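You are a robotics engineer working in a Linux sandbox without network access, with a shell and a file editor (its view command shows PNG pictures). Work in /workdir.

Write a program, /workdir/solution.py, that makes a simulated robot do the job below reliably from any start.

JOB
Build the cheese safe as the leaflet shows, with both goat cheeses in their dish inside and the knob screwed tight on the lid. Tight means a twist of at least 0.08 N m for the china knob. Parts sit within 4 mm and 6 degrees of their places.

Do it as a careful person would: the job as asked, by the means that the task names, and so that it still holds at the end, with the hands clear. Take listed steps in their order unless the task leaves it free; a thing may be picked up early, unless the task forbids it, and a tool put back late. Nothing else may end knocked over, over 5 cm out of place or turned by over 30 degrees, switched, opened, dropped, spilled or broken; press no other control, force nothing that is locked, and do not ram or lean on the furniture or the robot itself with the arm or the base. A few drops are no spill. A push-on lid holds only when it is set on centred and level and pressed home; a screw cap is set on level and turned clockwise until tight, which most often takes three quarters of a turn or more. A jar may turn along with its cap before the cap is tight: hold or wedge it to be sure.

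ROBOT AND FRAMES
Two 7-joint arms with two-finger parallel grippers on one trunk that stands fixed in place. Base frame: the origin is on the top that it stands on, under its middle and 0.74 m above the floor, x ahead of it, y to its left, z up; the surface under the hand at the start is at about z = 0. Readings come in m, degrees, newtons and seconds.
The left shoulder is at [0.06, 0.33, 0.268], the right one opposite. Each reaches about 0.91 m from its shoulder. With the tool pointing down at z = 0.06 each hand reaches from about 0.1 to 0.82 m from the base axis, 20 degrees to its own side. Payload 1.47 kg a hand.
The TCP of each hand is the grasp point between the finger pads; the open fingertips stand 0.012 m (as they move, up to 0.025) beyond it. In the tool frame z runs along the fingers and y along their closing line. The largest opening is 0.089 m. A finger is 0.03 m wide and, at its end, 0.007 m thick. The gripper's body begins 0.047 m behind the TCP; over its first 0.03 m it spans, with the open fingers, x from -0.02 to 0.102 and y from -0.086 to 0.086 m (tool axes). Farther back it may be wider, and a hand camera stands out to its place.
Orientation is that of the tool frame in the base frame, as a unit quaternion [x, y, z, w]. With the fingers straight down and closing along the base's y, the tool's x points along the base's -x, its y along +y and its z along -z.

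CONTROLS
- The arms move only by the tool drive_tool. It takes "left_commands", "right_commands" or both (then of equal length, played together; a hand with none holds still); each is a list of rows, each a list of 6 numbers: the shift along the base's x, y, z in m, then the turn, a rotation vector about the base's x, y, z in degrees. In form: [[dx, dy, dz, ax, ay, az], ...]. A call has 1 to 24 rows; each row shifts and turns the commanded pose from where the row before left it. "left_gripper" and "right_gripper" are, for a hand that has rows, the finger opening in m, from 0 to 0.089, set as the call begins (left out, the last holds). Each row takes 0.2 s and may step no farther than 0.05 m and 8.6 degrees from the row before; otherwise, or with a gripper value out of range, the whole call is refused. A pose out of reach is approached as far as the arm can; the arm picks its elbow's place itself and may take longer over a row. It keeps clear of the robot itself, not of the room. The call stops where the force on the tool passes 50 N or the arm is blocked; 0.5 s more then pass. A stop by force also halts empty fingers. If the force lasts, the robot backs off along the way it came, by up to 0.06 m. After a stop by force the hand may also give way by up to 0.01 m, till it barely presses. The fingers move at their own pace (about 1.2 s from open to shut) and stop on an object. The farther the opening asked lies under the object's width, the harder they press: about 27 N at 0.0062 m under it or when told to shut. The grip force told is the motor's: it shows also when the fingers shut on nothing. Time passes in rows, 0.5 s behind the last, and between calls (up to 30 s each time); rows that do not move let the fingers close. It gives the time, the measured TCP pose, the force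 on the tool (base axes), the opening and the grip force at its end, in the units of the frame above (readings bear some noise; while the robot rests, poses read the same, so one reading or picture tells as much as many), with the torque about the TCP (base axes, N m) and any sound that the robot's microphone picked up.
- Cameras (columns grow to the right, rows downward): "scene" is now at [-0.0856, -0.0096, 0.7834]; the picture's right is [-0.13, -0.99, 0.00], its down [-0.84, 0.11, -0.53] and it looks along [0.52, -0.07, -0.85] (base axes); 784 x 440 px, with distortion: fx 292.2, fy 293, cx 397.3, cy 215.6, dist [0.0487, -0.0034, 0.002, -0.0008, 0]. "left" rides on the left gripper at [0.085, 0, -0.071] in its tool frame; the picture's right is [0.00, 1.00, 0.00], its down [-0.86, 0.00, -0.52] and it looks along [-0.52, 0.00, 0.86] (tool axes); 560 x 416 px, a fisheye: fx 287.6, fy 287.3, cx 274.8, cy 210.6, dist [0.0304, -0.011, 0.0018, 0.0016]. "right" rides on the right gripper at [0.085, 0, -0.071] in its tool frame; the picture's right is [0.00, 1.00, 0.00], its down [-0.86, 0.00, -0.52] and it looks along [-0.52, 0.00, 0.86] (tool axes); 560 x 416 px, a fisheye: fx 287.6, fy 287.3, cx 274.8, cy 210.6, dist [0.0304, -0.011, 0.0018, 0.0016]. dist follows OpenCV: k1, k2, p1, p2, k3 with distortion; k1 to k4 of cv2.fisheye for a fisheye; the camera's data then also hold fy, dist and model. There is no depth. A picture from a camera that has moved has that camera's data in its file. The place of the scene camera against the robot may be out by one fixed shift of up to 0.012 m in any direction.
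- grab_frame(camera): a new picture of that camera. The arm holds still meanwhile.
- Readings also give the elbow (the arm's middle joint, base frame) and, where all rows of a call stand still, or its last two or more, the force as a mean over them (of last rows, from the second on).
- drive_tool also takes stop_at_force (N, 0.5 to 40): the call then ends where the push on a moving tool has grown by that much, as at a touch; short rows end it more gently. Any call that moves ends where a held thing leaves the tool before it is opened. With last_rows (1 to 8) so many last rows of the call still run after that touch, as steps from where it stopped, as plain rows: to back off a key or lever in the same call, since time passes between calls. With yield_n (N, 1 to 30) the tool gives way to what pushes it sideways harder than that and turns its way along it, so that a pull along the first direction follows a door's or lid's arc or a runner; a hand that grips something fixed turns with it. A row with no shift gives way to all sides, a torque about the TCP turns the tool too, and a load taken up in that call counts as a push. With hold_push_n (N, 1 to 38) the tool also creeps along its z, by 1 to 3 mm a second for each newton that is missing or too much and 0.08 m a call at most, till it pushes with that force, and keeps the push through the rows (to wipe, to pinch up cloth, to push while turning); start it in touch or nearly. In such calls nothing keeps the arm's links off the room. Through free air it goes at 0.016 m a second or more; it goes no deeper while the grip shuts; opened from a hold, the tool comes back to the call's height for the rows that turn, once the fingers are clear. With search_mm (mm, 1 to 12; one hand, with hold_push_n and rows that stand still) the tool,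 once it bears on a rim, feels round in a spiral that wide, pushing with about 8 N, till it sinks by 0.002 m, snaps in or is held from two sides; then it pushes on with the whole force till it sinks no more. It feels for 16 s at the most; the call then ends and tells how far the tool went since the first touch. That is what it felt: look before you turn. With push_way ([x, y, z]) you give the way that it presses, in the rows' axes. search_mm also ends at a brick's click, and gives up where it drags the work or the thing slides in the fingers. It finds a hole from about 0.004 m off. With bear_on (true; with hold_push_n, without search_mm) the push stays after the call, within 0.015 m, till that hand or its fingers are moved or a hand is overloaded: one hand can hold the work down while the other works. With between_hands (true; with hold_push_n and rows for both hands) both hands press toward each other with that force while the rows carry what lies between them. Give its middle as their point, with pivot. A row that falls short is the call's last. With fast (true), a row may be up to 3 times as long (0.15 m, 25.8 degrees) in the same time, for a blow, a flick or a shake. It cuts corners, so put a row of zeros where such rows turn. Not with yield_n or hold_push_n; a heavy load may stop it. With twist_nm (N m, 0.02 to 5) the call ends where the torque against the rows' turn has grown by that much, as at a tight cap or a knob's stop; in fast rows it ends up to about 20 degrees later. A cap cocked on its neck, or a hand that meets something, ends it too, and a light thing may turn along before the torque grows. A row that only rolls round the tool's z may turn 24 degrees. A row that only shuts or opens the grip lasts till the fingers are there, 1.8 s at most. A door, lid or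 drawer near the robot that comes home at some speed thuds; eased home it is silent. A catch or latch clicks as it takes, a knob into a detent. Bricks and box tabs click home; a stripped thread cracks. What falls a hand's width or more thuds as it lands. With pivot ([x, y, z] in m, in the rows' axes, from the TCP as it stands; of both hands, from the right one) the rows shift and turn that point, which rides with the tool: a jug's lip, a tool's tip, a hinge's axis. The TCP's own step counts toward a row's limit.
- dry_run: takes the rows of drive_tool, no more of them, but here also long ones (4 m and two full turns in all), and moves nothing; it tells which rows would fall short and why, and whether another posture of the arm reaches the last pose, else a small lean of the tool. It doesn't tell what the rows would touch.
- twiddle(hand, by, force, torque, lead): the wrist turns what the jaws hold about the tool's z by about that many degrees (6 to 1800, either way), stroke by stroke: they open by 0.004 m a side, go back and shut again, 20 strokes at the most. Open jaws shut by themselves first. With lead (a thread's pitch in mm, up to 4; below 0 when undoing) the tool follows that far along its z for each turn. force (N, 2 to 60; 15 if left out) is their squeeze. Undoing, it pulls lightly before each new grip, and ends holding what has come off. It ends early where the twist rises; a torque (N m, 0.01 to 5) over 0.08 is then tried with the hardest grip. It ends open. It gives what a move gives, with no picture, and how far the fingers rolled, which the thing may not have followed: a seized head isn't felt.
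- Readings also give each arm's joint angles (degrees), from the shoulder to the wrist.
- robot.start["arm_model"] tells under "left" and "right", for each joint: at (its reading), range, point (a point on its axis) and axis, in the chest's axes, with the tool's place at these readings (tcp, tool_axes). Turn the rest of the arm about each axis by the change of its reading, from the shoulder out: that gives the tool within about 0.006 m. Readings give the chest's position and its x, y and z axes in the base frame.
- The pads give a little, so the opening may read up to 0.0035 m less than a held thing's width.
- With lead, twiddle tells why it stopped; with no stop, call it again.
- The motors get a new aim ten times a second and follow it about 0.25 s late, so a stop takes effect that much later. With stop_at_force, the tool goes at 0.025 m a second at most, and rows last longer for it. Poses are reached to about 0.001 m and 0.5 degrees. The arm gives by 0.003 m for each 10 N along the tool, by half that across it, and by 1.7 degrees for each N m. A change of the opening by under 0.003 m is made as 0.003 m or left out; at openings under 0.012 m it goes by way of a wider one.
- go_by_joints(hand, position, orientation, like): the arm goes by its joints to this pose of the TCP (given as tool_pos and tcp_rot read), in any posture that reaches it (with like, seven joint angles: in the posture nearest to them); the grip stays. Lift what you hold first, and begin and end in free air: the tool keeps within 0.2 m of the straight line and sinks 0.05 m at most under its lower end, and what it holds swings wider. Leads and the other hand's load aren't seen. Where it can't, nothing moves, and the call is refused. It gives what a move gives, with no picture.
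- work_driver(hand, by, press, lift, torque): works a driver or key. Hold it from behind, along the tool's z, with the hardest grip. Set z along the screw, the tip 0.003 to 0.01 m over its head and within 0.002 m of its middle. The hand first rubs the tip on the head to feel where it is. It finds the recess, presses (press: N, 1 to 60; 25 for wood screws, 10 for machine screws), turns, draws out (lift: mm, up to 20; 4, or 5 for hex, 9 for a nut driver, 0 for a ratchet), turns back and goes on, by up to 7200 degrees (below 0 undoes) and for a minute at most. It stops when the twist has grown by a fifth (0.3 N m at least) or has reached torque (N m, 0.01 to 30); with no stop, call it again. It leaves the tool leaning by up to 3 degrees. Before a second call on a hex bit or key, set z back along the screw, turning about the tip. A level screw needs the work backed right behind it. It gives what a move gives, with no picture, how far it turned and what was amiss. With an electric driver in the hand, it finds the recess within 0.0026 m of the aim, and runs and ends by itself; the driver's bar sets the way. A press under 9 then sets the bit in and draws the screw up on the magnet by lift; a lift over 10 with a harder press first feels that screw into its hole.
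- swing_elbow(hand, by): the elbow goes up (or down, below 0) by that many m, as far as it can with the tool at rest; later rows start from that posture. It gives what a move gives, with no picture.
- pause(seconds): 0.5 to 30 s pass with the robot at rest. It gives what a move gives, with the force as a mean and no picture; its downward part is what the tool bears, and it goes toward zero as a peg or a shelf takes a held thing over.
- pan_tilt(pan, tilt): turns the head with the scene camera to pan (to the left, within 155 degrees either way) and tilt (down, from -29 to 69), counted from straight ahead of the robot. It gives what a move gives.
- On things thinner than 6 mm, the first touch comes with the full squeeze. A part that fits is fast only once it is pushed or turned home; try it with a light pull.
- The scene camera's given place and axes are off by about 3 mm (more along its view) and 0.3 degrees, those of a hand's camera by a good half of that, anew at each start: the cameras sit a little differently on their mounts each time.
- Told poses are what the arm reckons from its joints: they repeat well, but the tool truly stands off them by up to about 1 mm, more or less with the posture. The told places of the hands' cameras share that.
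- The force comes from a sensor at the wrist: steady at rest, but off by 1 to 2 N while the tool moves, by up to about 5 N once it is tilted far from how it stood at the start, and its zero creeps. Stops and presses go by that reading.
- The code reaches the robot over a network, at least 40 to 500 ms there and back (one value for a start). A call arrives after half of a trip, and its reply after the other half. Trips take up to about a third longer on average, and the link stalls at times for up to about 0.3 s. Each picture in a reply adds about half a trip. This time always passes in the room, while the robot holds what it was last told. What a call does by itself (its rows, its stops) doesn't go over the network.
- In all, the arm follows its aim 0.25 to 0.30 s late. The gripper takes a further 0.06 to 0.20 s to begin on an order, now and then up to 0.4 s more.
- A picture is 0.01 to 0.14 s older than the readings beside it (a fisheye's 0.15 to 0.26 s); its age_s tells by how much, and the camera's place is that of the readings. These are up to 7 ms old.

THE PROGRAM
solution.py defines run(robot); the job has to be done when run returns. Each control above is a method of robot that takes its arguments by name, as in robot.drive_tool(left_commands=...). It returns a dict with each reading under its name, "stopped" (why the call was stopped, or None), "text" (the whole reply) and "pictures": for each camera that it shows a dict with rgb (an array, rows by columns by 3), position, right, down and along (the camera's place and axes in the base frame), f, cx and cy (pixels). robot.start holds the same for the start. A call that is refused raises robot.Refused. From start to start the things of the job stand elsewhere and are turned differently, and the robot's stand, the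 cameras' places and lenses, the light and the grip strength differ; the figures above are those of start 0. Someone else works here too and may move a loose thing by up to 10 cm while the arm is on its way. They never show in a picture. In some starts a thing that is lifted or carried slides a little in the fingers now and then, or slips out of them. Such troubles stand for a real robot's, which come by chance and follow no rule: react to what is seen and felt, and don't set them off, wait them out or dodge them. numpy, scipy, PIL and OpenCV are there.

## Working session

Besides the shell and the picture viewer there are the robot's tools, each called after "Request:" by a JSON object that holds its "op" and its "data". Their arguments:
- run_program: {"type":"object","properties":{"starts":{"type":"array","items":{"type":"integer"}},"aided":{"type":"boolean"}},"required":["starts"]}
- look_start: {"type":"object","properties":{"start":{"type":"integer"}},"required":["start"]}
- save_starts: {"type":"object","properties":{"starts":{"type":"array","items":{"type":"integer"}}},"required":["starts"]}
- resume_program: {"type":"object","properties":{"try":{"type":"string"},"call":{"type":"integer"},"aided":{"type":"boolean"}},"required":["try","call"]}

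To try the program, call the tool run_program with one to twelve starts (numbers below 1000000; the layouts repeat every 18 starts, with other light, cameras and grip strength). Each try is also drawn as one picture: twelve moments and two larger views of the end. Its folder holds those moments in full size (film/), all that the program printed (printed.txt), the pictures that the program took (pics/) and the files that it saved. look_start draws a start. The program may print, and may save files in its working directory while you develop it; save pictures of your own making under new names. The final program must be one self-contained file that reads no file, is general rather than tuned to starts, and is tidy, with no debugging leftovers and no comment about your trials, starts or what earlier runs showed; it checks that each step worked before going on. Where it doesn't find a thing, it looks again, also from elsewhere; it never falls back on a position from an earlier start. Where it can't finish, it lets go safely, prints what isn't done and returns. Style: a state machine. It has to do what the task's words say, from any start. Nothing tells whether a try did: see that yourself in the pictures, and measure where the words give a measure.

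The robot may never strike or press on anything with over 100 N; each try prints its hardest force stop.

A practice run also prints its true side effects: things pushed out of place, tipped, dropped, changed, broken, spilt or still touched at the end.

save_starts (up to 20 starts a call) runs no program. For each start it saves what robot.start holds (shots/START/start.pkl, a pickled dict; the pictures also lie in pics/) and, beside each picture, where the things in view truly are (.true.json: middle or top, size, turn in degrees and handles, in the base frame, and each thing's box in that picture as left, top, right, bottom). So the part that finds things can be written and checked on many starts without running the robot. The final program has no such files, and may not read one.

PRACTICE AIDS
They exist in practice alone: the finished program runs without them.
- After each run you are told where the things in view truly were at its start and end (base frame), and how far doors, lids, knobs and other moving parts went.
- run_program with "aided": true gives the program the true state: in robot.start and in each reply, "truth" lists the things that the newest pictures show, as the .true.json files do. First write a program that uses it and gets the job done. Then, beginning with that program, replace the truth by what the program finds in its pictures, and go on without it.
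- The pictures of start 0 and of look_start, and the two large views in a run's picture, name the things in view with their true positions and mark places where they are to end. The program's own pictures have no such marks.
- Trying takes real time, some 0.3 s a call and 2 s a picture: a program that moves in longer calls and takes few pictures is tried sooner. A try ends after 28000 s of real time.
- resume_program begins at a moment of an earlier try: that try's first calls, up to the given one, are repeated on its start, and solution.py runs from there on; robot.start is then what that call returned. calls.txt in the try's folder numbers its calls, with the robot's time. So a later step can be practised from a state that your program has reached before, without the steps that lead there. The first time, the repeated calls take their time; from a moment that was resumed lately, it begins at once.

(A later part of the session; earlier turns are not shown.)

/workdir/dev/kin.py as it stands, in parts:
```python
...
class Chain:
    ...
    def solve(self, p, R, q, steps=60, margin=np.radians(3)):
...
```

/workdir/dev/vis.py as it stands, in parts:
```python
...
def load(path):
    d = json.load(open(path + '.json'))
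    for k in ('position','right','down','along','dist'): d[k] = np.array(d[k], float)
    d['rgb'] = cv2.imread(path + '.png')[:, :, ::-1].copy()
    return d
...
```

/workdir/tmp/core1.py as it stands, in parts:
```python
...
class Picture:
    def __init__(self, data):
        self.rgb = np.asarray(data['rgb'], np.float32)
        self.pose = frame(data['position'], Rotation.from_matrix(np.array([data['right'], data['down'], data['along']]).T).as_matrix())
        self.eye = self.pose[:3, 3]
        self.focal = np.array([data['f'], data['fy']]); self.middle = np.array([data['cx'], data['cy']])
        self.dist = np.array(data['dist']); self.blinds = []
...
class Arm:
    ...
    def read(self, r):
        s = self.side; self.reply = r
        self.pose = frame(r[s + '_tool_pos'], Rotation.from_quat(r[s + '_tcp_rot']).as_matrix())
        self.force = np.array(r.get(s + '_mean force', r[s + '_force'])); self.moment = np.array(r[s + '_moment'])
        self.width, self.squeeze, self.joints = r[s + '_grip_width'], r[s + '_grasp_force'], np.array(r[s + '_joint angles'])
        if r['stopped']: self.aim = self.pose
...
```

View /workdir/tmp/a.png

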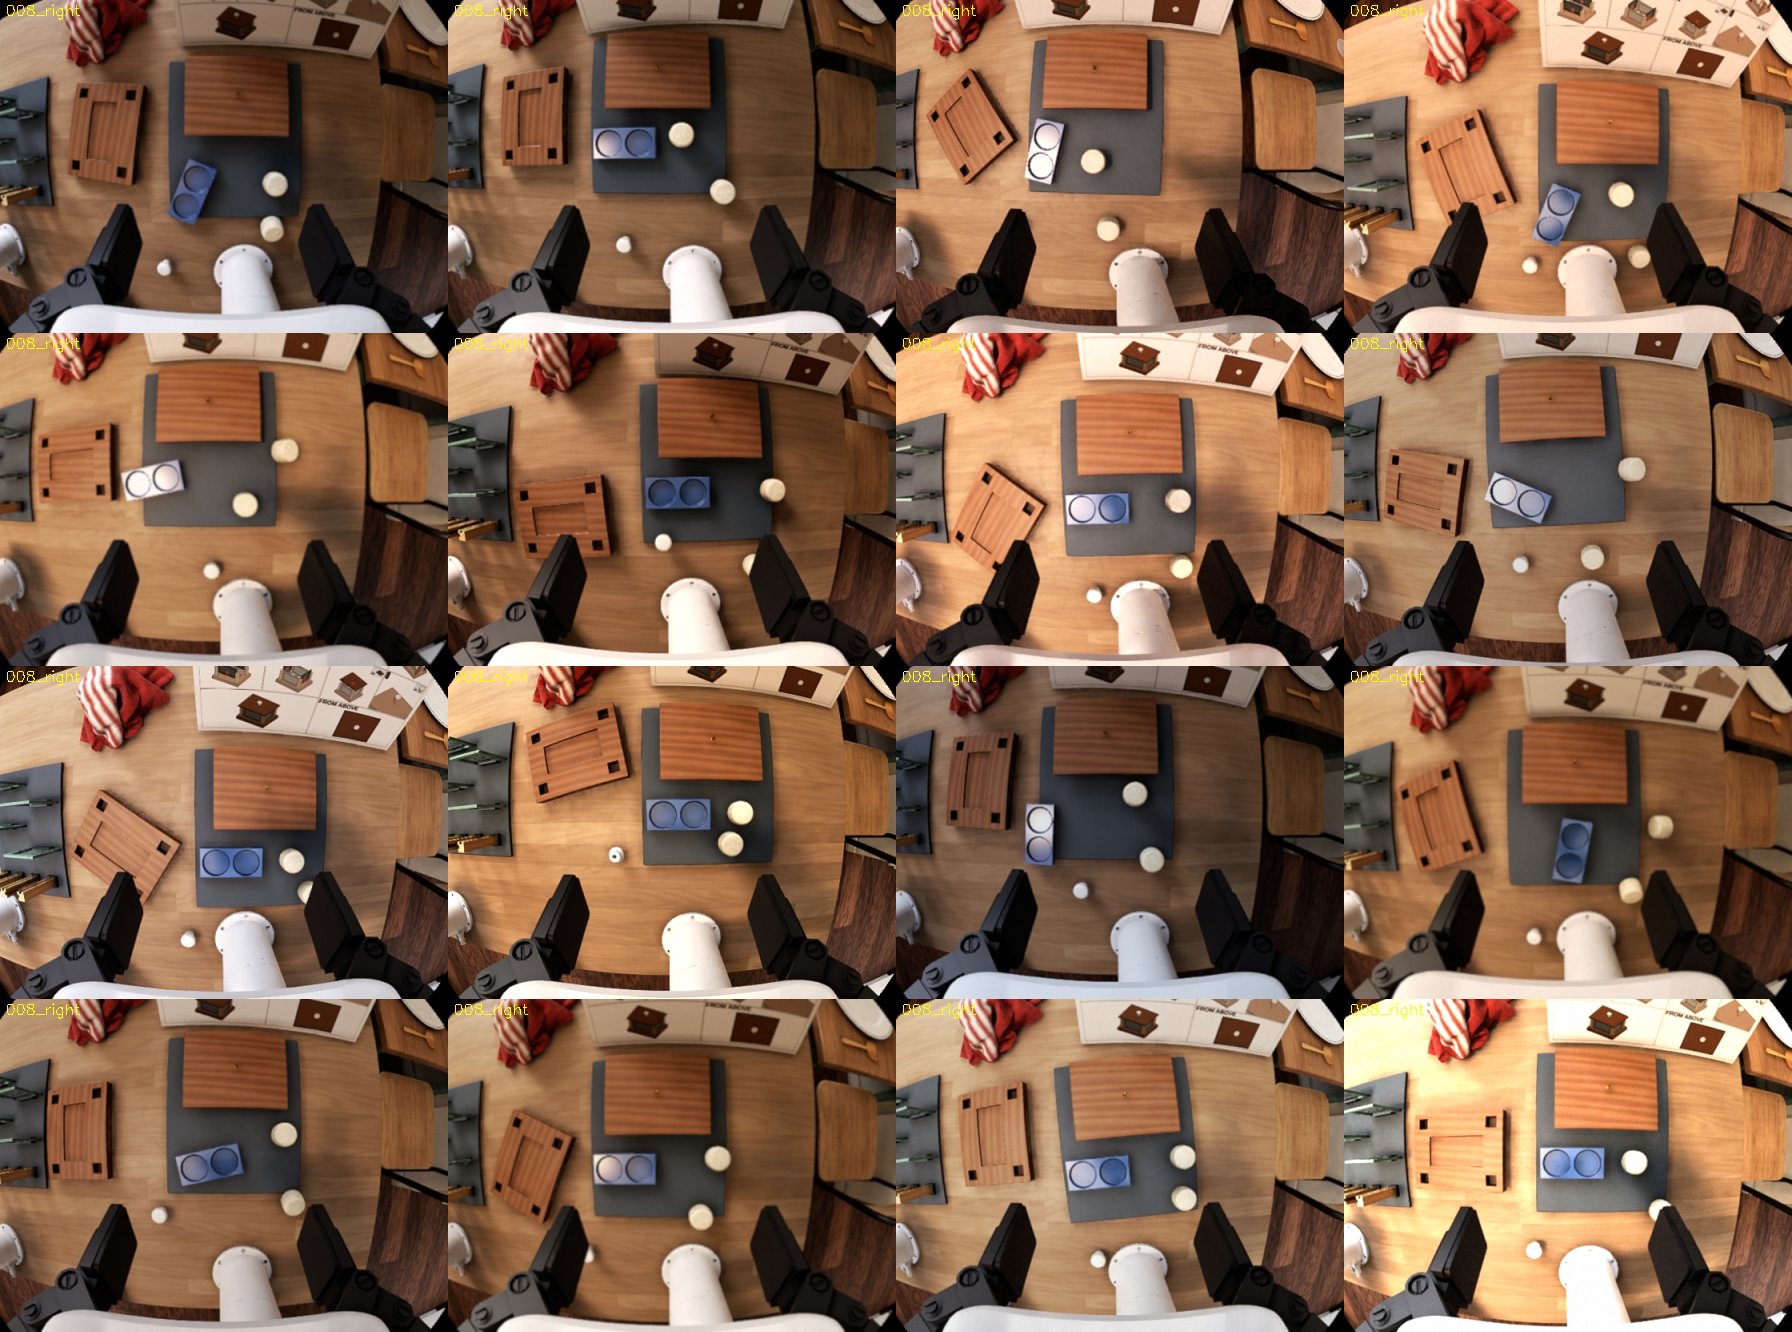

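```bash
cd /workdir && cat > dev/src/a_geom.py <<'E'
"""Builds the cheese safe: dish, cheeses, posts, long panels, short panels, lid and knob.

The hand cameras find each part by its edges. A state machine takes the parts to their places in
the leaflet's order and checks each move by sight and by touch before it goes on.
"""
import copy
from dataclasses import dataclass
from itertools import product

import cv2
import numpy as np
from scipy.spatial.transform import Rotation

MM = 1e-3
UP = np.array([0.0, 0.0, 1.0])


class Trouble(Exception):
    """Something did not go as it should."""


# ---------------------------------------------------------------- poses (4 x 4 matrices) and boxes

def unit(v):
    return v / (np.linalg.norm(v, axis=-1, keepdims=True) + 1e-12)


def frame(position=(0, 0, 0), rotation=np.eye(3)):
    pose = np.eye(4)
    pose[:3, :3], pose[:3, 3] = rotation, position
    return pose


def shift(x=0.0, y=0.0, z=0.0):
    return frame((x, y, z))


def turn(x=0.0, y=0.0, z=0.0):
    """A turn by a rotation vector in degrees."""
    return frame(rotation=cv2.Rodrigues(np.radians([x, y, z]))[0])


def nudge(step):
    """A small move, given in mm and degrees."""
    return shift(*np.multiply(step[:3], MM)) @ turn(*step[3:])


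def inverse(pose):
    return frame(-pose[:3, :3].T @ pose[:3, 3], pose[:3, :3].T)


def apply(pose, points):
    return points @ pose[:3, :3].T + pose[:3, 3]


def difference(start, end):
    """Shift (m) and rotation vector (degrees) that lead from one pose to another, in base axes."""
    rotation = Rotation.from_matrix(end[:3, :3] @ start[:3, :3].T)
    return np.r_[end[:3, 3] - start[:3, 3], rotation.as_rotvec(degrees=True)]


def moved(pose, step):
    return frame(pose[:3, 3] + step[:3], turn(*step[3:])[:3, :3] @ pose[:3, :3])


def apart(first, second):
    """Distance (m) and angle (degrees) between two poses."""
    step = difference(first, second)
    return np.linalg.norm(step[:3]), np.linalg.norm(step[3:])


def heading(pose):
    return np.degrees(np.arctan2(pose[1, 0], pose[0, 0]))


def tilt(pose):
    return np.degrees(np.arccos(np.clip(pose[2, 2], -1, 1)))


def box(middle, size):
    """A box as its pose and half sizes, from its middle and size in mm."""
    return shift(*np.multiply(middle, MM)), np.multiply(size, MM / 2)


def placed(pose, boxes, margin=0.0):
    return [(pose @ own, half + margin) for own, half in boxes]


def corners(boxes):
    signs = np.array(list(product((-1, 1), repeat=3)))
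    return np.vstack([apply(pose, signs * half) for pose, half in boxes])


def gap(first, second):
    """The least distance between two sets of boxes along separating axes; 0 or less if they meet."""
    if not first or not second:
        return np.inf
    (a, half_a), (b, half_b) = (map(np.array, zip(*boxes)) for boxes in (first, second))
    i, j = np.indices((len(a), len(b))).reshape(2, -1)
    axes_a, axes_b = a[i, :3, :3].transpose(0, 2, 1), b[j, :3, :3].transpose(0, 2, 1)
    across = unit(np.cross(axes_a[:, :, None], axes_b[:, None]).reshape(-1, 9, 3))
    axes = np.concatenate([axes_a, axes_b, across], 1)
    spans = (np.abs(axes @ (b[j, :3, 3:] - a[i, :3, 3:]))
             - np.abs(axes @ a[i, :3, :3]) @ half_a[i, :, None]
             - np.abs(axes @ b[j, :3, :3]) @ half_b[j, :, None])
    return spans.max(1).min()


def hidden(eye, points, boxes):
    """Which points lie behind one of the boxes, as seen from the eye."""
    behind = np.zeros(len(points), bool)
    for pose, half in boxes:
        start = (eye - pose[:3, 3]) @ pose[:3, :3]
        rays = (points - eye) @ pose[:3, :3] + 1e-12
        low, high = (-half - start) / rays, (half - start) / rays
        enter, leave = np.minimum(low, high).max(1), np.maximum(low, high).min(1)
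        behind |= (enter < leave) & (enter < 1) & (leave > 0)
    return behind


E
cat > dev/src/b_shapes.py <<'E'
# ---------------------------------------------------------------- shapes (measures in mm)

def rectangle(length, width, x=0, y=0):
    return np.array([(-1, -1), (1, -1), (1, 1), (-1, 1)]) * (length / 2, width / 2) + (x, y)


def circle(radius, x=0, count=48):
    angles = np.linspace(0, 2 * np.pi, count, endpoint=False)
    return np.c_[x + radius * np.cos(angles), radius * np.sin(angles)]


def loop(outline, z):
    points = np.c_[outline, np.full(len(outline), z)]
    return list(zip(points, np.roll(points, -1, 0)))


def uprights(outline, low, high):
    return [(np.r_[point, low], np.r_[point, high]) for point in outline]


def prism(outline, low, high):
    return loop(outline, low) + loop(outline, high) + uprights(outline, low, high)


class Angular:
    """A thing that shows fixed edges."""

    def __init__(self, edges, boxes, spacing):
        points, tangents = [], []
        for start, end in edges:
            count = max(1, int(np.linalg.norm(end - start) / spacing) - 1)
            points += list(np.linspace(start, end, count + 2)[1:-1] * MM)
            tangents += [unit(end - start)] * count
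        self.points, self.tangents, self.boxes = np.array(points), np.array(tangents), boxes

    def outline(self, pose, picture):
        """Points on the edges that face the camera, with their directions, in the thing's frame."""
        own = placed(pose, self.boxes, -0.05 * MM)
        seen = ~hidden(picture.eye, apply(pose, self.points), own)
        return self.points[seen], self.tangents[seen]


class Round:
    """A turned thing, made of convex pieces that are given as (radius, height) pairs."""

    def __init__(self, pieces, boxes):
        self.pieces = [np.vstack([np.c_[circle(radius), np.full(48, z)] for radius, z in piece]) * MM
                       for piece in pieces]
        self.boxes = boxes

    def outline(self, pose, picture):
        """Points on the silhouette, with their directions, in the thing's frame."""
        flat = [picture.project(apply(pose, piece)).astype(np.float32) for piece in self.pieces]
        hulls = [cv2.convexHull(pixels, returnPoints=False)[:, 0] for pixels in flat]
        points, tangents = [], []
        for k, (piece, hull) in enumerate(zip(self.pieces, hulls)):
            ring = piece[np.r_[hull, hull[0]]]
            length = np.r_[0, np.cumsum(np.linalg.norm(np.diff(ring, axis=0), axis=1))]
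            even = np.linspace(0, length[-1], 60, endpoint=False)
            ring = np.stack([np.interp(even, length, values) for values in ring.T], 1)
            others = [flat[n][hulls[n]] for n in range(len(flat)) if n != k]
            free = [all(cv2.pointPolygonTest(other, tuple(pixel), False) < 0 for other in others)
                    for pixel in picture.project(apply(pose, ring))]
            points.append(ring[free])
            tangents.append(unit(np.roll(ring, -1, 0) - np.roll(ring, 1, 0))[free])
        return np.vstack(points), np.vstack(tangents)


def base_shape():
    edges = loop(rectangle(196, 156), 26) + loop(rectangle(119, 59), 26)
    for x, y in MORTISES:
        edges += loop(rectangle(21, 21, x, y), 26)
    return Angular(edges, [box((0, 0, 13), (196, 156, 26))], 3)


def dish_shape():
    edges = prism(rectangle(116, 56), 0, 16) + loop(circle(25, -28), 16) + loop(circle(25, 28), 16)
    return Angular(edges, [box((0, 0, 8), (116, 56, 16))], 3)


def post_shape():
    """A square post with grooves along its +x and +y faces."""
    section = np.array([(-10, -10), (10, -10), (10, -3.5), (5, -3.5), (5, 3.5), (10, 3.5),
                        (10, 10), (3.5, 10), (3.5, 5), (-3.5, 5), (-3.5, 10), (-10, 10)])
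    ends = Angular(loop(section, 0) + loop(section, 115), [box((0, 0, 57.5), (20, 20, 115))], 1.5)
    sides = Angular(uprights(section[np.abs(section).max(1) == 10], 0, 115), [], 6)
    ends.points = np.vstack([ends.points, sides.points])
    ends.tangents = np.vstack([ends.tangents, sides.tangents])
    return ends


def panel_shape(length):
    return Angular(prism(rectangle(length, 6), 0, 95), [box((0, 0, 47.5), (length, 6, 95))], 3)


def lid_shape():
    """The lid, from the underside of its plug up; the stud stands on top."""
    boxes = [box((0, 0, 12), (188, 148, 8)), box((0, 0, 4), (142, 102, 8)), box((0, 0, 22), (6, 6, 12))]
    return Angular(loop(rectangle(188, 148), 16), boxes, 3)


def fingertip(opening):
    """How far the fingertips stand beyond the TCP at this opening, in m."""
    return np.sqrt(0.055 ** 2 - (opening / 2 - 0.009) ** 2) - 0.030


def finger_boxes(opening):
    tip, inner = fingertip(opening) / MM, opening / 2 / MM
    return [box((0, side * (inner + out), tip - back), size) for side in (-1, 1)
            for out, back, size in ((3.5, 5, (30, 7, 10)), (7, 27, (30, 14, 36)), (16, 55, (36, 44, 26)))]


def hand_boxes(opening):
    """Fingers, palm, camera, the gripper's body and the wrist, in the tool frame."""
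    return finger_boxes(opening) + [
        box((0, 0, -62), (44, 172, 30)), box((62, 0, -85), (84, 50, 76)),
        box((0, 0, -125), (84, 130, 100)), box((0, 0, -235), (150, 150, 120))]


MORTISES = [(-75, -55), (75, -55), (75, 55), (-75, 55)]
DOWN = turn(y=180)
STANDING, OVERTURNED = np.eye(4), turn(x=180)
LYING = turn(x=90)


E
cat > dev/src/c_vision.py <<'E'
# ---------------------------------------------------------------- seeing

class Picture:
    """A hand camera's fisheye picture, with the tool's pose and the camera's mount on it."""

    def __init__(self, data, tool, mount, opening):
        self.rgb = np.asarray(data["rgb"], np.float32)
        self.logarithm = np.log(cv2.GaussianBlur(self.rgb, (0, 0), 0.7) + 25)
        self.focal, self.middle = np.array([data["f"], data["fy"]]), np.array([data["cx"], data["cy"]])
        self.lens = [*data["dist"][::-1], 1]
        self.tool = tool
        self.set_pose(tool @ mount)
        rows, columns = np.indices(self.rgb.shape[:2])
        inside = np.hypot(columns - self.middle[0], rows - self.middle[1]) < 1.04 * self.focal[0]
        inside &= (rows - self.middle[1]) < 0.57 * self.focal[1]
        self.clear = np.zeros(rows.shape, np.uint8)
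        self.clear[6:-6, 6:-6] = inside[6:-6, 6:-6]
        for finger in placed(tool, finger_boxes(opening), 1.5 * MM):
            shadow = cv2.convexHull(self.project(corners([finger])).astype(np.int32))
            cv2.fillConvexPoly(self.clear, shadow, 0)

    def set_pose(self, pose):
        self.pose, self.eye = pose, pose[:3, 3]

    def from_pose(self, pose):
        other = copy.copy(self)
        other.set_pose(pose)
        return other

    def project(self, points):
        local = (points - self.eye) @ self.pose[:3, :3]
        radius = np.hypot(local[..., 0], local[..., 1]) + 1e-12
        angle = np.minimum(np.arctan2(radius, local[..., 2]), 1.5)
        bent = angle * np.polyval(self.lens, angle * angle)
        return local[..., :2] * (bent / radius)[..., None] * self.focal + self.middle

    def shows(self, pixels):
        return sample(self.clear, pixels, cv2.INTER_NEAREST) > 0

    def edges(self, shape, pose, blinds):
        """The shape's visible edge points and directions, in its own frame."""
        points, tangents = shape.outline(pose, self)
        if not len(points):
            return points, tangents
        world = apply(pose, points)
        seen = self.shows(self.project(world)[None])[0] & ~hidden(self.eye, world, blinds)
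        return points[seen], tangents[seen]

    def across(self, pose, points, tangents):
        """Where edge points fall in the picture, and the direction across the edge there."""
        pixels = self.project(apply(pose, points))
        along = unit(self.project(apply(pose, points + tangents * MM)) - pixels)
        return pixels, along[:, ::-1] * (1, -1)


def sample(image, pixels, interpolation=cv2.INTER_LINEAR):
    return cv2.remap(image, pixels.astype(np.float32), None, interpolation)


def saturated(contrast):
    return contrast ** 2 / (contrast ** 2 + 0.12 ** 2)


def support(shape, pose, pictures, blinds=()):
    """How well the pictures show the shape's edges at this pose (0 to 1), and on how many points."""
    scores = []
    for picture in pictures:
        points, tangents = picture.edges(shape, pose, blinds)
        if len(points):
            pixels, normals = picture.across(pose, points, tangents)
            steps = np.array([normals, normals[:, ::-1] * (1, -1)])
            change = (sample(picture.logarithm, pixels + steps) - sample(picture.logarithm, pixels - steps))
            across, along = np.linalg.norm(change, axis=2)
            scores += list(saturated(np.maximum(across - along, 0)))
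    return (np.mean(scores) if scores else 0.0), len(scores)


def trace(picture, shape, pose, blinds, reach):
    """Seeks each edge point within some pixels across its edge: points, pixels, normals, weights."""
    points, tangents = picture.edges(shape, pose, blinds)
    if not len(points):
        return points, np.zeros((0, 2)), np.zeros((0, 2)), np.zeros(0)
    pixels, normals = picture.across(pose, points, tangents)
    steps = np.arange(-reach - 1, reach + 1.1, 0.5)
    lines = pixels[:, None] + steps[:, None] * normals[:, None]
    along = (normals[:, ::-1] * (1, -1))[:, None]
    profile = sum(sample(picture.rgb, lines + k * along, cv2.INTER_CUBIC) for k in (-1, 0, 1)) / 3
    slope = np.linalg.norm(profile[:, 2:] - profile[:, :-2], axis=2)
    before, middle, after, steps = slope[:, :-2], slope[:, 1:-1], slope[:, 2:], steps[2:-2]
    merit = ((middle >= before) & (middle >= after)) * np.sqrt(middle) * np.exp(-0.5 * (steps / reach) ** 2)
    best = np.arange(len(points)), merit.argmax(1)
    bend = before[best] - 2 * middle[best] + after[best] - 1e-6
    offsets = steps[best[1]] + 0.25 * np.clip((before[best] - after[best]) / bend, -1, 1)
    weights = (merit[best] > 0) * np.clip(middle[best] / 20, 0, 1) ** 2
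    return points, pixels + offsets[:, None] * normals, normals, weights


def fit(shape, pose, pictures, doubt, blinds=(), reaches=(5, 3, 2, 1.5), mount_doubt=()):
    """Moves a pose till the shape's edges lie on those in the pictures.

    The doubts (mm and degrees, in the thing's own axes) say how far off the pose may be. With
    mount_doubt the camera's mount is adjusted along with it. Returns the pose and that adjustment.
    """
    doubt = np.r_[doubt, mount_doubt] + 1e-4
    change = np.zeros(len(doubt))

    def state(change):
        views = [p.from_pose(p.pose @ nudge(change[6:])) for p in pictures] if mount_doubt else pictures
        return pose @ nudge(change[:6]), views

    def misses(change, traces):
        now, views = state(change)
        return np.concatenate([((view.project(apply(now, points)) - pixels) * normals).sum(1)
                               for view, (points, pixels, normals, _) in zip(views, traces)])

    for reach in reaches:
        now, views = state(change)
        traces = [trace(view, shape, now, blinds, reach) for view in views]
        strength = np.concatenate([found[3] for found in traces])
        miss = misses(change, traces)
        slopes = np.stack([misses(change + step, traces) - miss
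                           for step in 0.01 * np.eye(len(doubt))], 1) / 0.01
        step = np.zeros(len(doubt))
        for power in (0.5, 1, 1):
            weights = strength / (1 + ((miss + slopes @ step) / (0.25 * reach)) ** 2) ** power
            normal = slopes.T @ (slopes * weights[:, None]) + np.diag(doubt ** -2)
            step = -np.linalg.solve(normal, slopes.T @ (weights * miss) + change / doubt ** 2)
        change += step
    return pose @ nudge(change[:6]), change[6:]


class Overview:
    """The edges of several pictures, laid over each other on level planes."""

    CELL, DIRECTIONS = 2 * MM, 12
    XS, YS = np.arange(-0.04, 0.70, CELL), np.arange(-0.66, 0.62, CELL)

    def __init__(self, pictures):
        self.pictures, self.planes = pictures, {}

    def plane(self, height):
        """One map of edge strength for each direction across an edge."""
        level = round(height / 0.004)
        if level not in self.planes:
            grid = np.stack(np.broadcast_arrays(self.XS[:, None], self.YS, level * 0.004), -1)
            angles = np.linspace(0, np.pi, self.DIRECTIONS, endpoint=False)
            total, views = np.zeros((self.DIRECTIONS, *grid.shape[:2]), np.float32), 0.1
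            for picture in self.pictures:
                pixels = picture.project(grid)
                flat = sample(picture.logarithm, pixels)
                dx, dy = cv2.Sobel(flat, -1, 0, 1, scale=0.25), cv2.Sobel(flat, -1, 1, 0, scale=0.25)
                xx, xy, yy = (np.einsum("ijk,ijk->ij", a, b) for a, b in ((dx, dx), (dx, dy), (dy, dy)))
                weight = np.float32(picture.shows(pixels) * unit(picture.eye - grid)[..., 2] ** 4)
                weight *= weight > 0.15
                strength = saturated(np.sqrt(xx + yy))
                for k, angle in enumerate(np.float32(2 * angles)):
                    match = ((xx - yy) * np.cos(angle) + 2 * xy * np.sin(angle)) / (xx + yy + 1e-9)
                    total[k] += weight * cv2.dilate(strength * np.maximum(match, 0) ** 3, np.ones((3, 3)))
                views = views + weight
            self.planes[level] = total / views
        return self.planes[level]

    def guesses(self, shape, rest, period, count):
        """The likeliest poses of a thing that rests like this, turned about the vertical."""
        above = self.pictures[0].from_pose(shift(z=0.5) @ DOWN)
        points, tangents = shape.outline(rest, above)
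        points, tangents = apply(rest, points), tangents @ rest[:3, :3].T
        top = np.flatnonzero(points[:, 2] > points[:, 2].max() - 4 * MM)
        top = top[np.linspace(0, len(top) - 1, min(len(top), 48)).astype(int)]
        points, tangents = points[top], tangents[top]
        size = np.hypot(points[:, 0], points[:, 1]).max() / self.CELL
        border, maps = int(size) + 2, self.plane(points[:, 2].mean())
        rows, columns = maps.shape[1:]
        maps = np.pad(maps, ((0, 0), (border, border), (border, border)))
        best, best_yaw = np.zeros((rows, columns), np.float32), np.zeros((rows, columns))
        for yaw in np.linspace(0, period, int(np.radians(period) * size / 2) + 1, endpoint=False):
            cells = np.round(apply(turn(z=yaw), points)[:, :2] / self.CELL).astype(int) + border
            angles = np.arctan2(tangents[:, 1], tangents[:, 0]) + np.radians(yaw + 90)
            score = np.zeros((rows, columns), np.float32)
            for (i, j), k in zip(cells, np.round(angles / np.pi * self.DIRECTIONS).astype(int)):
                score += maps[k % self.DIRECTIONS, i:i + rows, j:j + columns]
            np.copyto(best_yaw, yaw, where=score > best)
            np.maximum(best, score, out=best)
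        poses = []
        for _ in range(count):
            i, j = np.unravel_index(best.argmax(), best.shape)
            poses.append((best[i, j] / len(points), shift(self.XS[i], self.YS[j]) @ turn(z=best_yaw[i, j]) @ rest))
            cv2.circle(best, (int(j), int(i)), 8, 0, -1)
        return poses


E
cat > dev/off.py <<'E'
# offline helpers: exec'd after the src modules
import glob, json, time, os, sys, pickle
for f in sorted(glob.glob('/workdir/dev/src/*.py')): exec(compile(open(f).read(), f, 'exec'))
np.set_printoptions(suppress=True, linewidth=200, precision=2)
MOUNT0 = frame((0.085, 0, -0.0702), Rotation.from_matrix(np.array([[0, 1, 0], [-.856, 0, -.517], [-.517, 0, .856]]).T).as_matrix())
def loadpic(path, opening=0.0888, mount=None):
    d = json.load(open(path[:-4] + '.json')); d['rgb'] = cv2.imread(path)[:, :, ::-1]
    pose = frame(d['position'], Rotation.from_matrix(np.array([d['right'], d['down'], d['along']]).T).as_matrix())
    return Picture(d, pose @ inverse(MOUNT0), MOUNT0 if mount is None else mount, opening)
def surveys():
    for d in sorted(glob.glob('/workdir/runs/010_*') + glob.glob('/workdir/runs/015_*')):
        n = int(d.split('start')[1]); files = [f for f in sorted(glob.glob(d + '/pics/*.png')) if 'scene' not in f and '/000_' not in f]
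        yield n, files
def truth(n):
    out = {}
    for f in glob.glob('/workdir/shots/%d/pics/*.true.json' % (n % 18)):
        for t in json.load(open(f))['things']:
            if 'centre' in t: out[(t['name'], tuple(t['centre']))] = t
    return list(out.values())
def overlay(pic, items, k=2, blinds=(), mask=True):
    im = np.clip(pic.rgb[:, :, ::-1], 0, 255).astype(np.uint8)
    if mask: im = np.where(pic.clear[..., None] > 0, im, im // 2 + np.uint8([60, 0, 60]))
    im = cv2.resize(im, None, fx=k, fy=k, interpolation=cv2.INTER_CUBIC)
    for shape, pose in items:
        p, t = pic.edges(shape, pose, blinds)
        for q in pic.project(apply(pose, p)): cv2.circle(im, tuple(np.round(((q + .5) * k - .5) * 16).astype(int)), 12, (0, 255, 0), -1, cv2.LINE_AA, 4)
    return im
E
cat > tmp/t.py <<'E'
exec(open('dev/off.py').read())
CH = Round([[(19, 0), (22, 3), (22, 31), (19, 34)]], [box((0, 0, 17), (44, 44, 34))])
KN = Round([[(9.7, 13.5), (15, 18), (15, 28), (14, 30), (12, 31)], [(9.7, 0), (9.7, 13.5)]], [box((0, 0, 15.5), (30, 30, 31))])
BO = Angular(loop(rectangle(310, 260), 10), [box((0, 0, 5), (310, 260, 10))], 6)
K = [('safe base', base_shape(), [0], 180), ('board', BO, [0], 180), ('safe lid', lid_shape(), [.022], 180), ('dish', dish_shape(), [.01], 180), ('goat', CH, [0, .01], 0), ('knob', KN, [0, .01], 0), ('post', post_shape(), [.01], 360), ('long', panel_shape(138), [.01], 180), ('short', panel_shape(98), [.01], 180)]
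for n, files in list(surveys())[int(sys.argv[1]):int(sys.argv[2])]:
    t0 = time.time(); pics = [loadpic(f) for f in files]; ov = Overview(pics); T = truth(n); print('start', n)
    for name, sh, levels, period in K:
        tt = [np.array(t['centre'][:2]) for t in T if name in t['name']]
        g = sorted(sum((ov.guesses(sh, shift(z=l), period, len(tt) + 3) for l in levels), []), key=lambda a: -a[0]); s = ''
        for sc, p in g[:len(tt) * len(levels) + 3]:
            p2, _ = fit(sh, p, pics, (3, 3, 3, 1, 1, 3), reaches=(3, 2, 1.5)); q, cnt = support(sh, p2, pics)
            d = min([np.linalg.norm(p2[:2, 3] - t) for t in tt] + [9])
            s += ' %s%.2f/%.2f' % ('*' if d < 0.008 else '', sc, q)
        print('  %-9s' % name, s)
    print('  t %.1f' % (time.time() - t0))
E
python tmp/t.py 0 3
```

```text
start 19
  safe base  *0.76/0.70 0.56/0.35 0.56/0.40 0.56/0.40
  board      0.78/0.74 *0.76/0.59 0.66/0.63 0.62/0.53
  safe lid   *0.81/0.83 0.73/0.64 0.65/0.46 0.61/0.50
  dish       *0.83/0.77 0.55/0.43 0.53/0.36 0.52/0.33
  goat       *0.85/0.98 *0.84/0.98 *0.72/0.93 0.71/0.43 0.70/0.49 *0.64/0.93 0.63/0.44
  knob       *0.79/0.97 0.79/0.34 0.76/0.36 0.76/0.32 *0.68/0.90
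  post       *0.78/0.69 *0.74/0.66 *0.72/0.62 *0.72/0.66 0.63/0.32 0.59/0.29 0.58/0.44
  long       *0.92/0.78 *0.90/0.79 0.89/0.29 0.89/0.25 0.89/0.28
  short      *0.92/0.75 *0.92/0.77 0.91/0.63 0.91/0.72 0.91/0.63
  t 4.3
start 20
  safe base  *0.80/0.71 0.57/0.42 0.55/0.40 0.55/0.44
  board      *0.79/0.77 0.71/0.65 0.66/0.58 0.63/0.56
  safe lid   *0.84/0.83 0.69/0.59 0.68/0.52 0.63/0.50
  dish       *0.88/0.80 0.58/0.39 0.58/0.40 0.57/0.40
  goat       *0.89/0.98 *0.87/0.98 *0.85/0.98 *0.85/0.98 0.71/0.48 0.71/0.48 0.64/0.48
  knob       *0.82/0.96 0.76/0.28 0.76/0.35 0.75/0.33 *0.68/0.96
  post       *0.79/0.72 *0.77/0.62 *0.73/0.59 *0.73/0.63 0.68/0.26 0.65/0.30 0.63/0.21
  long       *0.89/0.81 *0.87/0.77 0.86/0.28 0.85/0.24 0.85/0.31
  short      *0.92/0.70 *0.91/0.79 0.90/0.71 0.90/0.64 0.89/0.60
  t 4.3
start 21
  safe base  *0.79/0.74 0.55/0.39 0.55/0.39 0.51/0.37
  board      0.83/0.82 *0.82/0.78 0.70/0.69 0.64/0.57
  safe lid   *0.82/0.83 0.75/0.69 0.65/0.49 0.63/0.52
  dish       *0.89/0.81 0.58/0.39 0.57/0.42 0.57/0.37
  goat       *0.91/0.89 *0.86/0.81 *0.85/0.87 *0.84/0.82 0.81/0.62 0.80/0.62 0.73/0.57
  knob       *0.90/0.75 *0.77/0.65 0.77/0.37 0.74/0.36 0.73/0.39
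  post       *0.80/0.67 *0.80/0.72 *0.76/0.63 *0.75/0.68 0.68/0.35 0.66/0.36 0.64/0.22
  long       0.90/0.27 0.90/0.29 *0.90/0.73 0.89/0.34 0.89/0.28
  short      *0.90/0.76 0.90/0.61 *0.90/0.71 0.90/0.76 0.89/0.62
  t 4.5
```

```bash
cd /workdir && cat > tmp/t.py <<'E'
exec(open('dev/off.py').read())
def res(sh, pose, pics):
    m = []
    for p in pics:
        pts, px, n, w = trace(p, sh, pose, (), 2); m += list((((p.project(apply(pose, pts)) - px) * n).sum(1))[w > .5])
    m = np.array(m); return np.mean(np.minimum(m * m, 1)) ** .5
cases = [('runs/011_start0/pics/025_right.png', .06, (0.328, -0.451, .01)), ('runs/011_start0/pics/049_right.png', .06, (0.268, -0.519, .01)), ('runs/013_start3/pics/004_right.png', .06, (0.302, -0.242, .01))]
pics = [(loadpic(f, w), shift(*p)) for f, w, p in cases]
def cheese(r, c, b, h=34):
    a = np.radians([0, 30, 60, 90]); up = [(r - b - c + c * np.cos(t), h - c + c * np.sin(t)) for t in a]
    return Round([up + [(r, h / 2)] + [(x, h - z) for x, z in up]], [box((0, 0, 17), (44, 44, 34))])
for r in (21.5, 22):
  for c in (3, 4, 5, 6, 8):
    for b in (0, 0.7):
        sh = cheese(r, c, b); o = []
        for p, T in pics:
            T2, _ = fit(sh, T, [p], (3, 3, 3, .1, .1, 0)); o.append((round(res(sh, T2, [p]), 2), round(T2[2, 3] * 1000, 1)))
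        print(r, c, b, [(float(a), float(b)) for a, b in o])
sh = cheese(22, 5, 0); ims = []
def crop(p, sh, T, k=6, s=50):
    c = p.project(apply(T, np.array([[0, 0, .015]])))[0]; im = overlay(p, [(sh, T)], k); x, y = (c * k).astype(int); return im[y - s * k:y + s * k, x - s * k:x + s * k]
for p, T in pics[1:]: ims.append(crop(p, sh, fit(sh, T, [p], (3, 3, 3, .1, .1, 0))[0]))
KN = Round([[(9.7, 13.5), (15, 18), (15, 28), (14, 30), (12, 31)], [(9.7, 0), (9.7, 13.5)]], [box((0, 0, 15.5), (30, 30, 31))])
p = loadpic('runs/013_start3/pics/050_right.png', .05); T = fit(KN, shift(.171, -.083, 0), [p], (3, 3, 3, .1, .1, 0))[0]; print(T[:3, 3] * 1000, res(KN, T, [p])); ims.append(crop(p, KN, T))
cv2.imwrite('tmp/a.png', np.hstack(ims))
cv2.imwrite('tmp/b.png', np.hstack([overlay(pics[0][0], [], 1), overlay(loadpic('runs/011_start0/pics/123_left.png', .02), [], 1), overlay(loadpic('runs/010_start19/pics/008_right.png'), [], 1)]))
a, b = cv2.imread('tmp/a.png'), cv2.imread('tmp/b.png'); cv2.imwrite('tmp/a.png', np.vstack([a[:, :1680], b]))
E
python tmp/t.py
```

```text
21.5 3 0 [(0.57, 6.0), (0.53, 5.6), (0.6, 7.7)]
21.5 3 0.7 [(0.43, 10.0), (0.37, 9.8), (0.54, 11.0)]
21.5 4 0 [(0.48, 7.5), (0.48, 7.1), (0.54, 9.2)]
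21.5 4 0.7 [(0.29, 11.6), (0.24, 11.3), (0.43, 12.3)]
21.5 5 0 [(0.41, 9.1), (0.41, 8.8), (0.47, 10.6)]
21.5 5 0.7 [(0.21, 13.1), (0.22, 12.8), (0.31, 13.6)]
21.5 6 0 [(0.34, 10.8), (0.37, 10.6), (0.44, 12.0)]
21.5 6 0.7 [(0.26, 14.5), (0.31, 14.2), (0.35, 14.8)]
21.5 8 0 [(0.47, 13.5), (0.52, 13.3), (0.64, 14.3)]
21.5 8 0.7 [(0.55, 16.4), (0.57, 16.1), (0.64, 16.9)]
22 3 0 [(0.57, 3.3), (0.53, 2.9), (0.61, 5.5)]
22 3 0.7 [(0.37, 7.1), (0.31, 6.8), (0.48, 8.7)]
22 4 0 [(0.46, 4.7), (0.46, 4.3), (0.53, 7.0)]
22 4 0.7 [(0.25, 8.6), (0.22, 8.2), (0.38, 10.0)]
22 5 0 [(0.38, 6.2), (0.41, 6.0), (0.47, 8.4)]
22 5 0.7 [(0.21, 9.9), (0.24, 9.6), (0.33, 11.3)]
22 6 0 [(0.35, 7.9), (0.39, 7.7), (0.45, 9.8)]
22 6 0.7 [(0.29, 11.4), (0.34, 11.1), (0.41, 12.4)]
22 8 0 [(0.48, 10.6), (0.53, 10.4), (0.67, 12.1)]
22 8 0.7 [(0.56, 13.4), (0.59, 13.2), (0.65, 14.5)]
[171.41 -82.14   0.17] 0.3353742122153788
```

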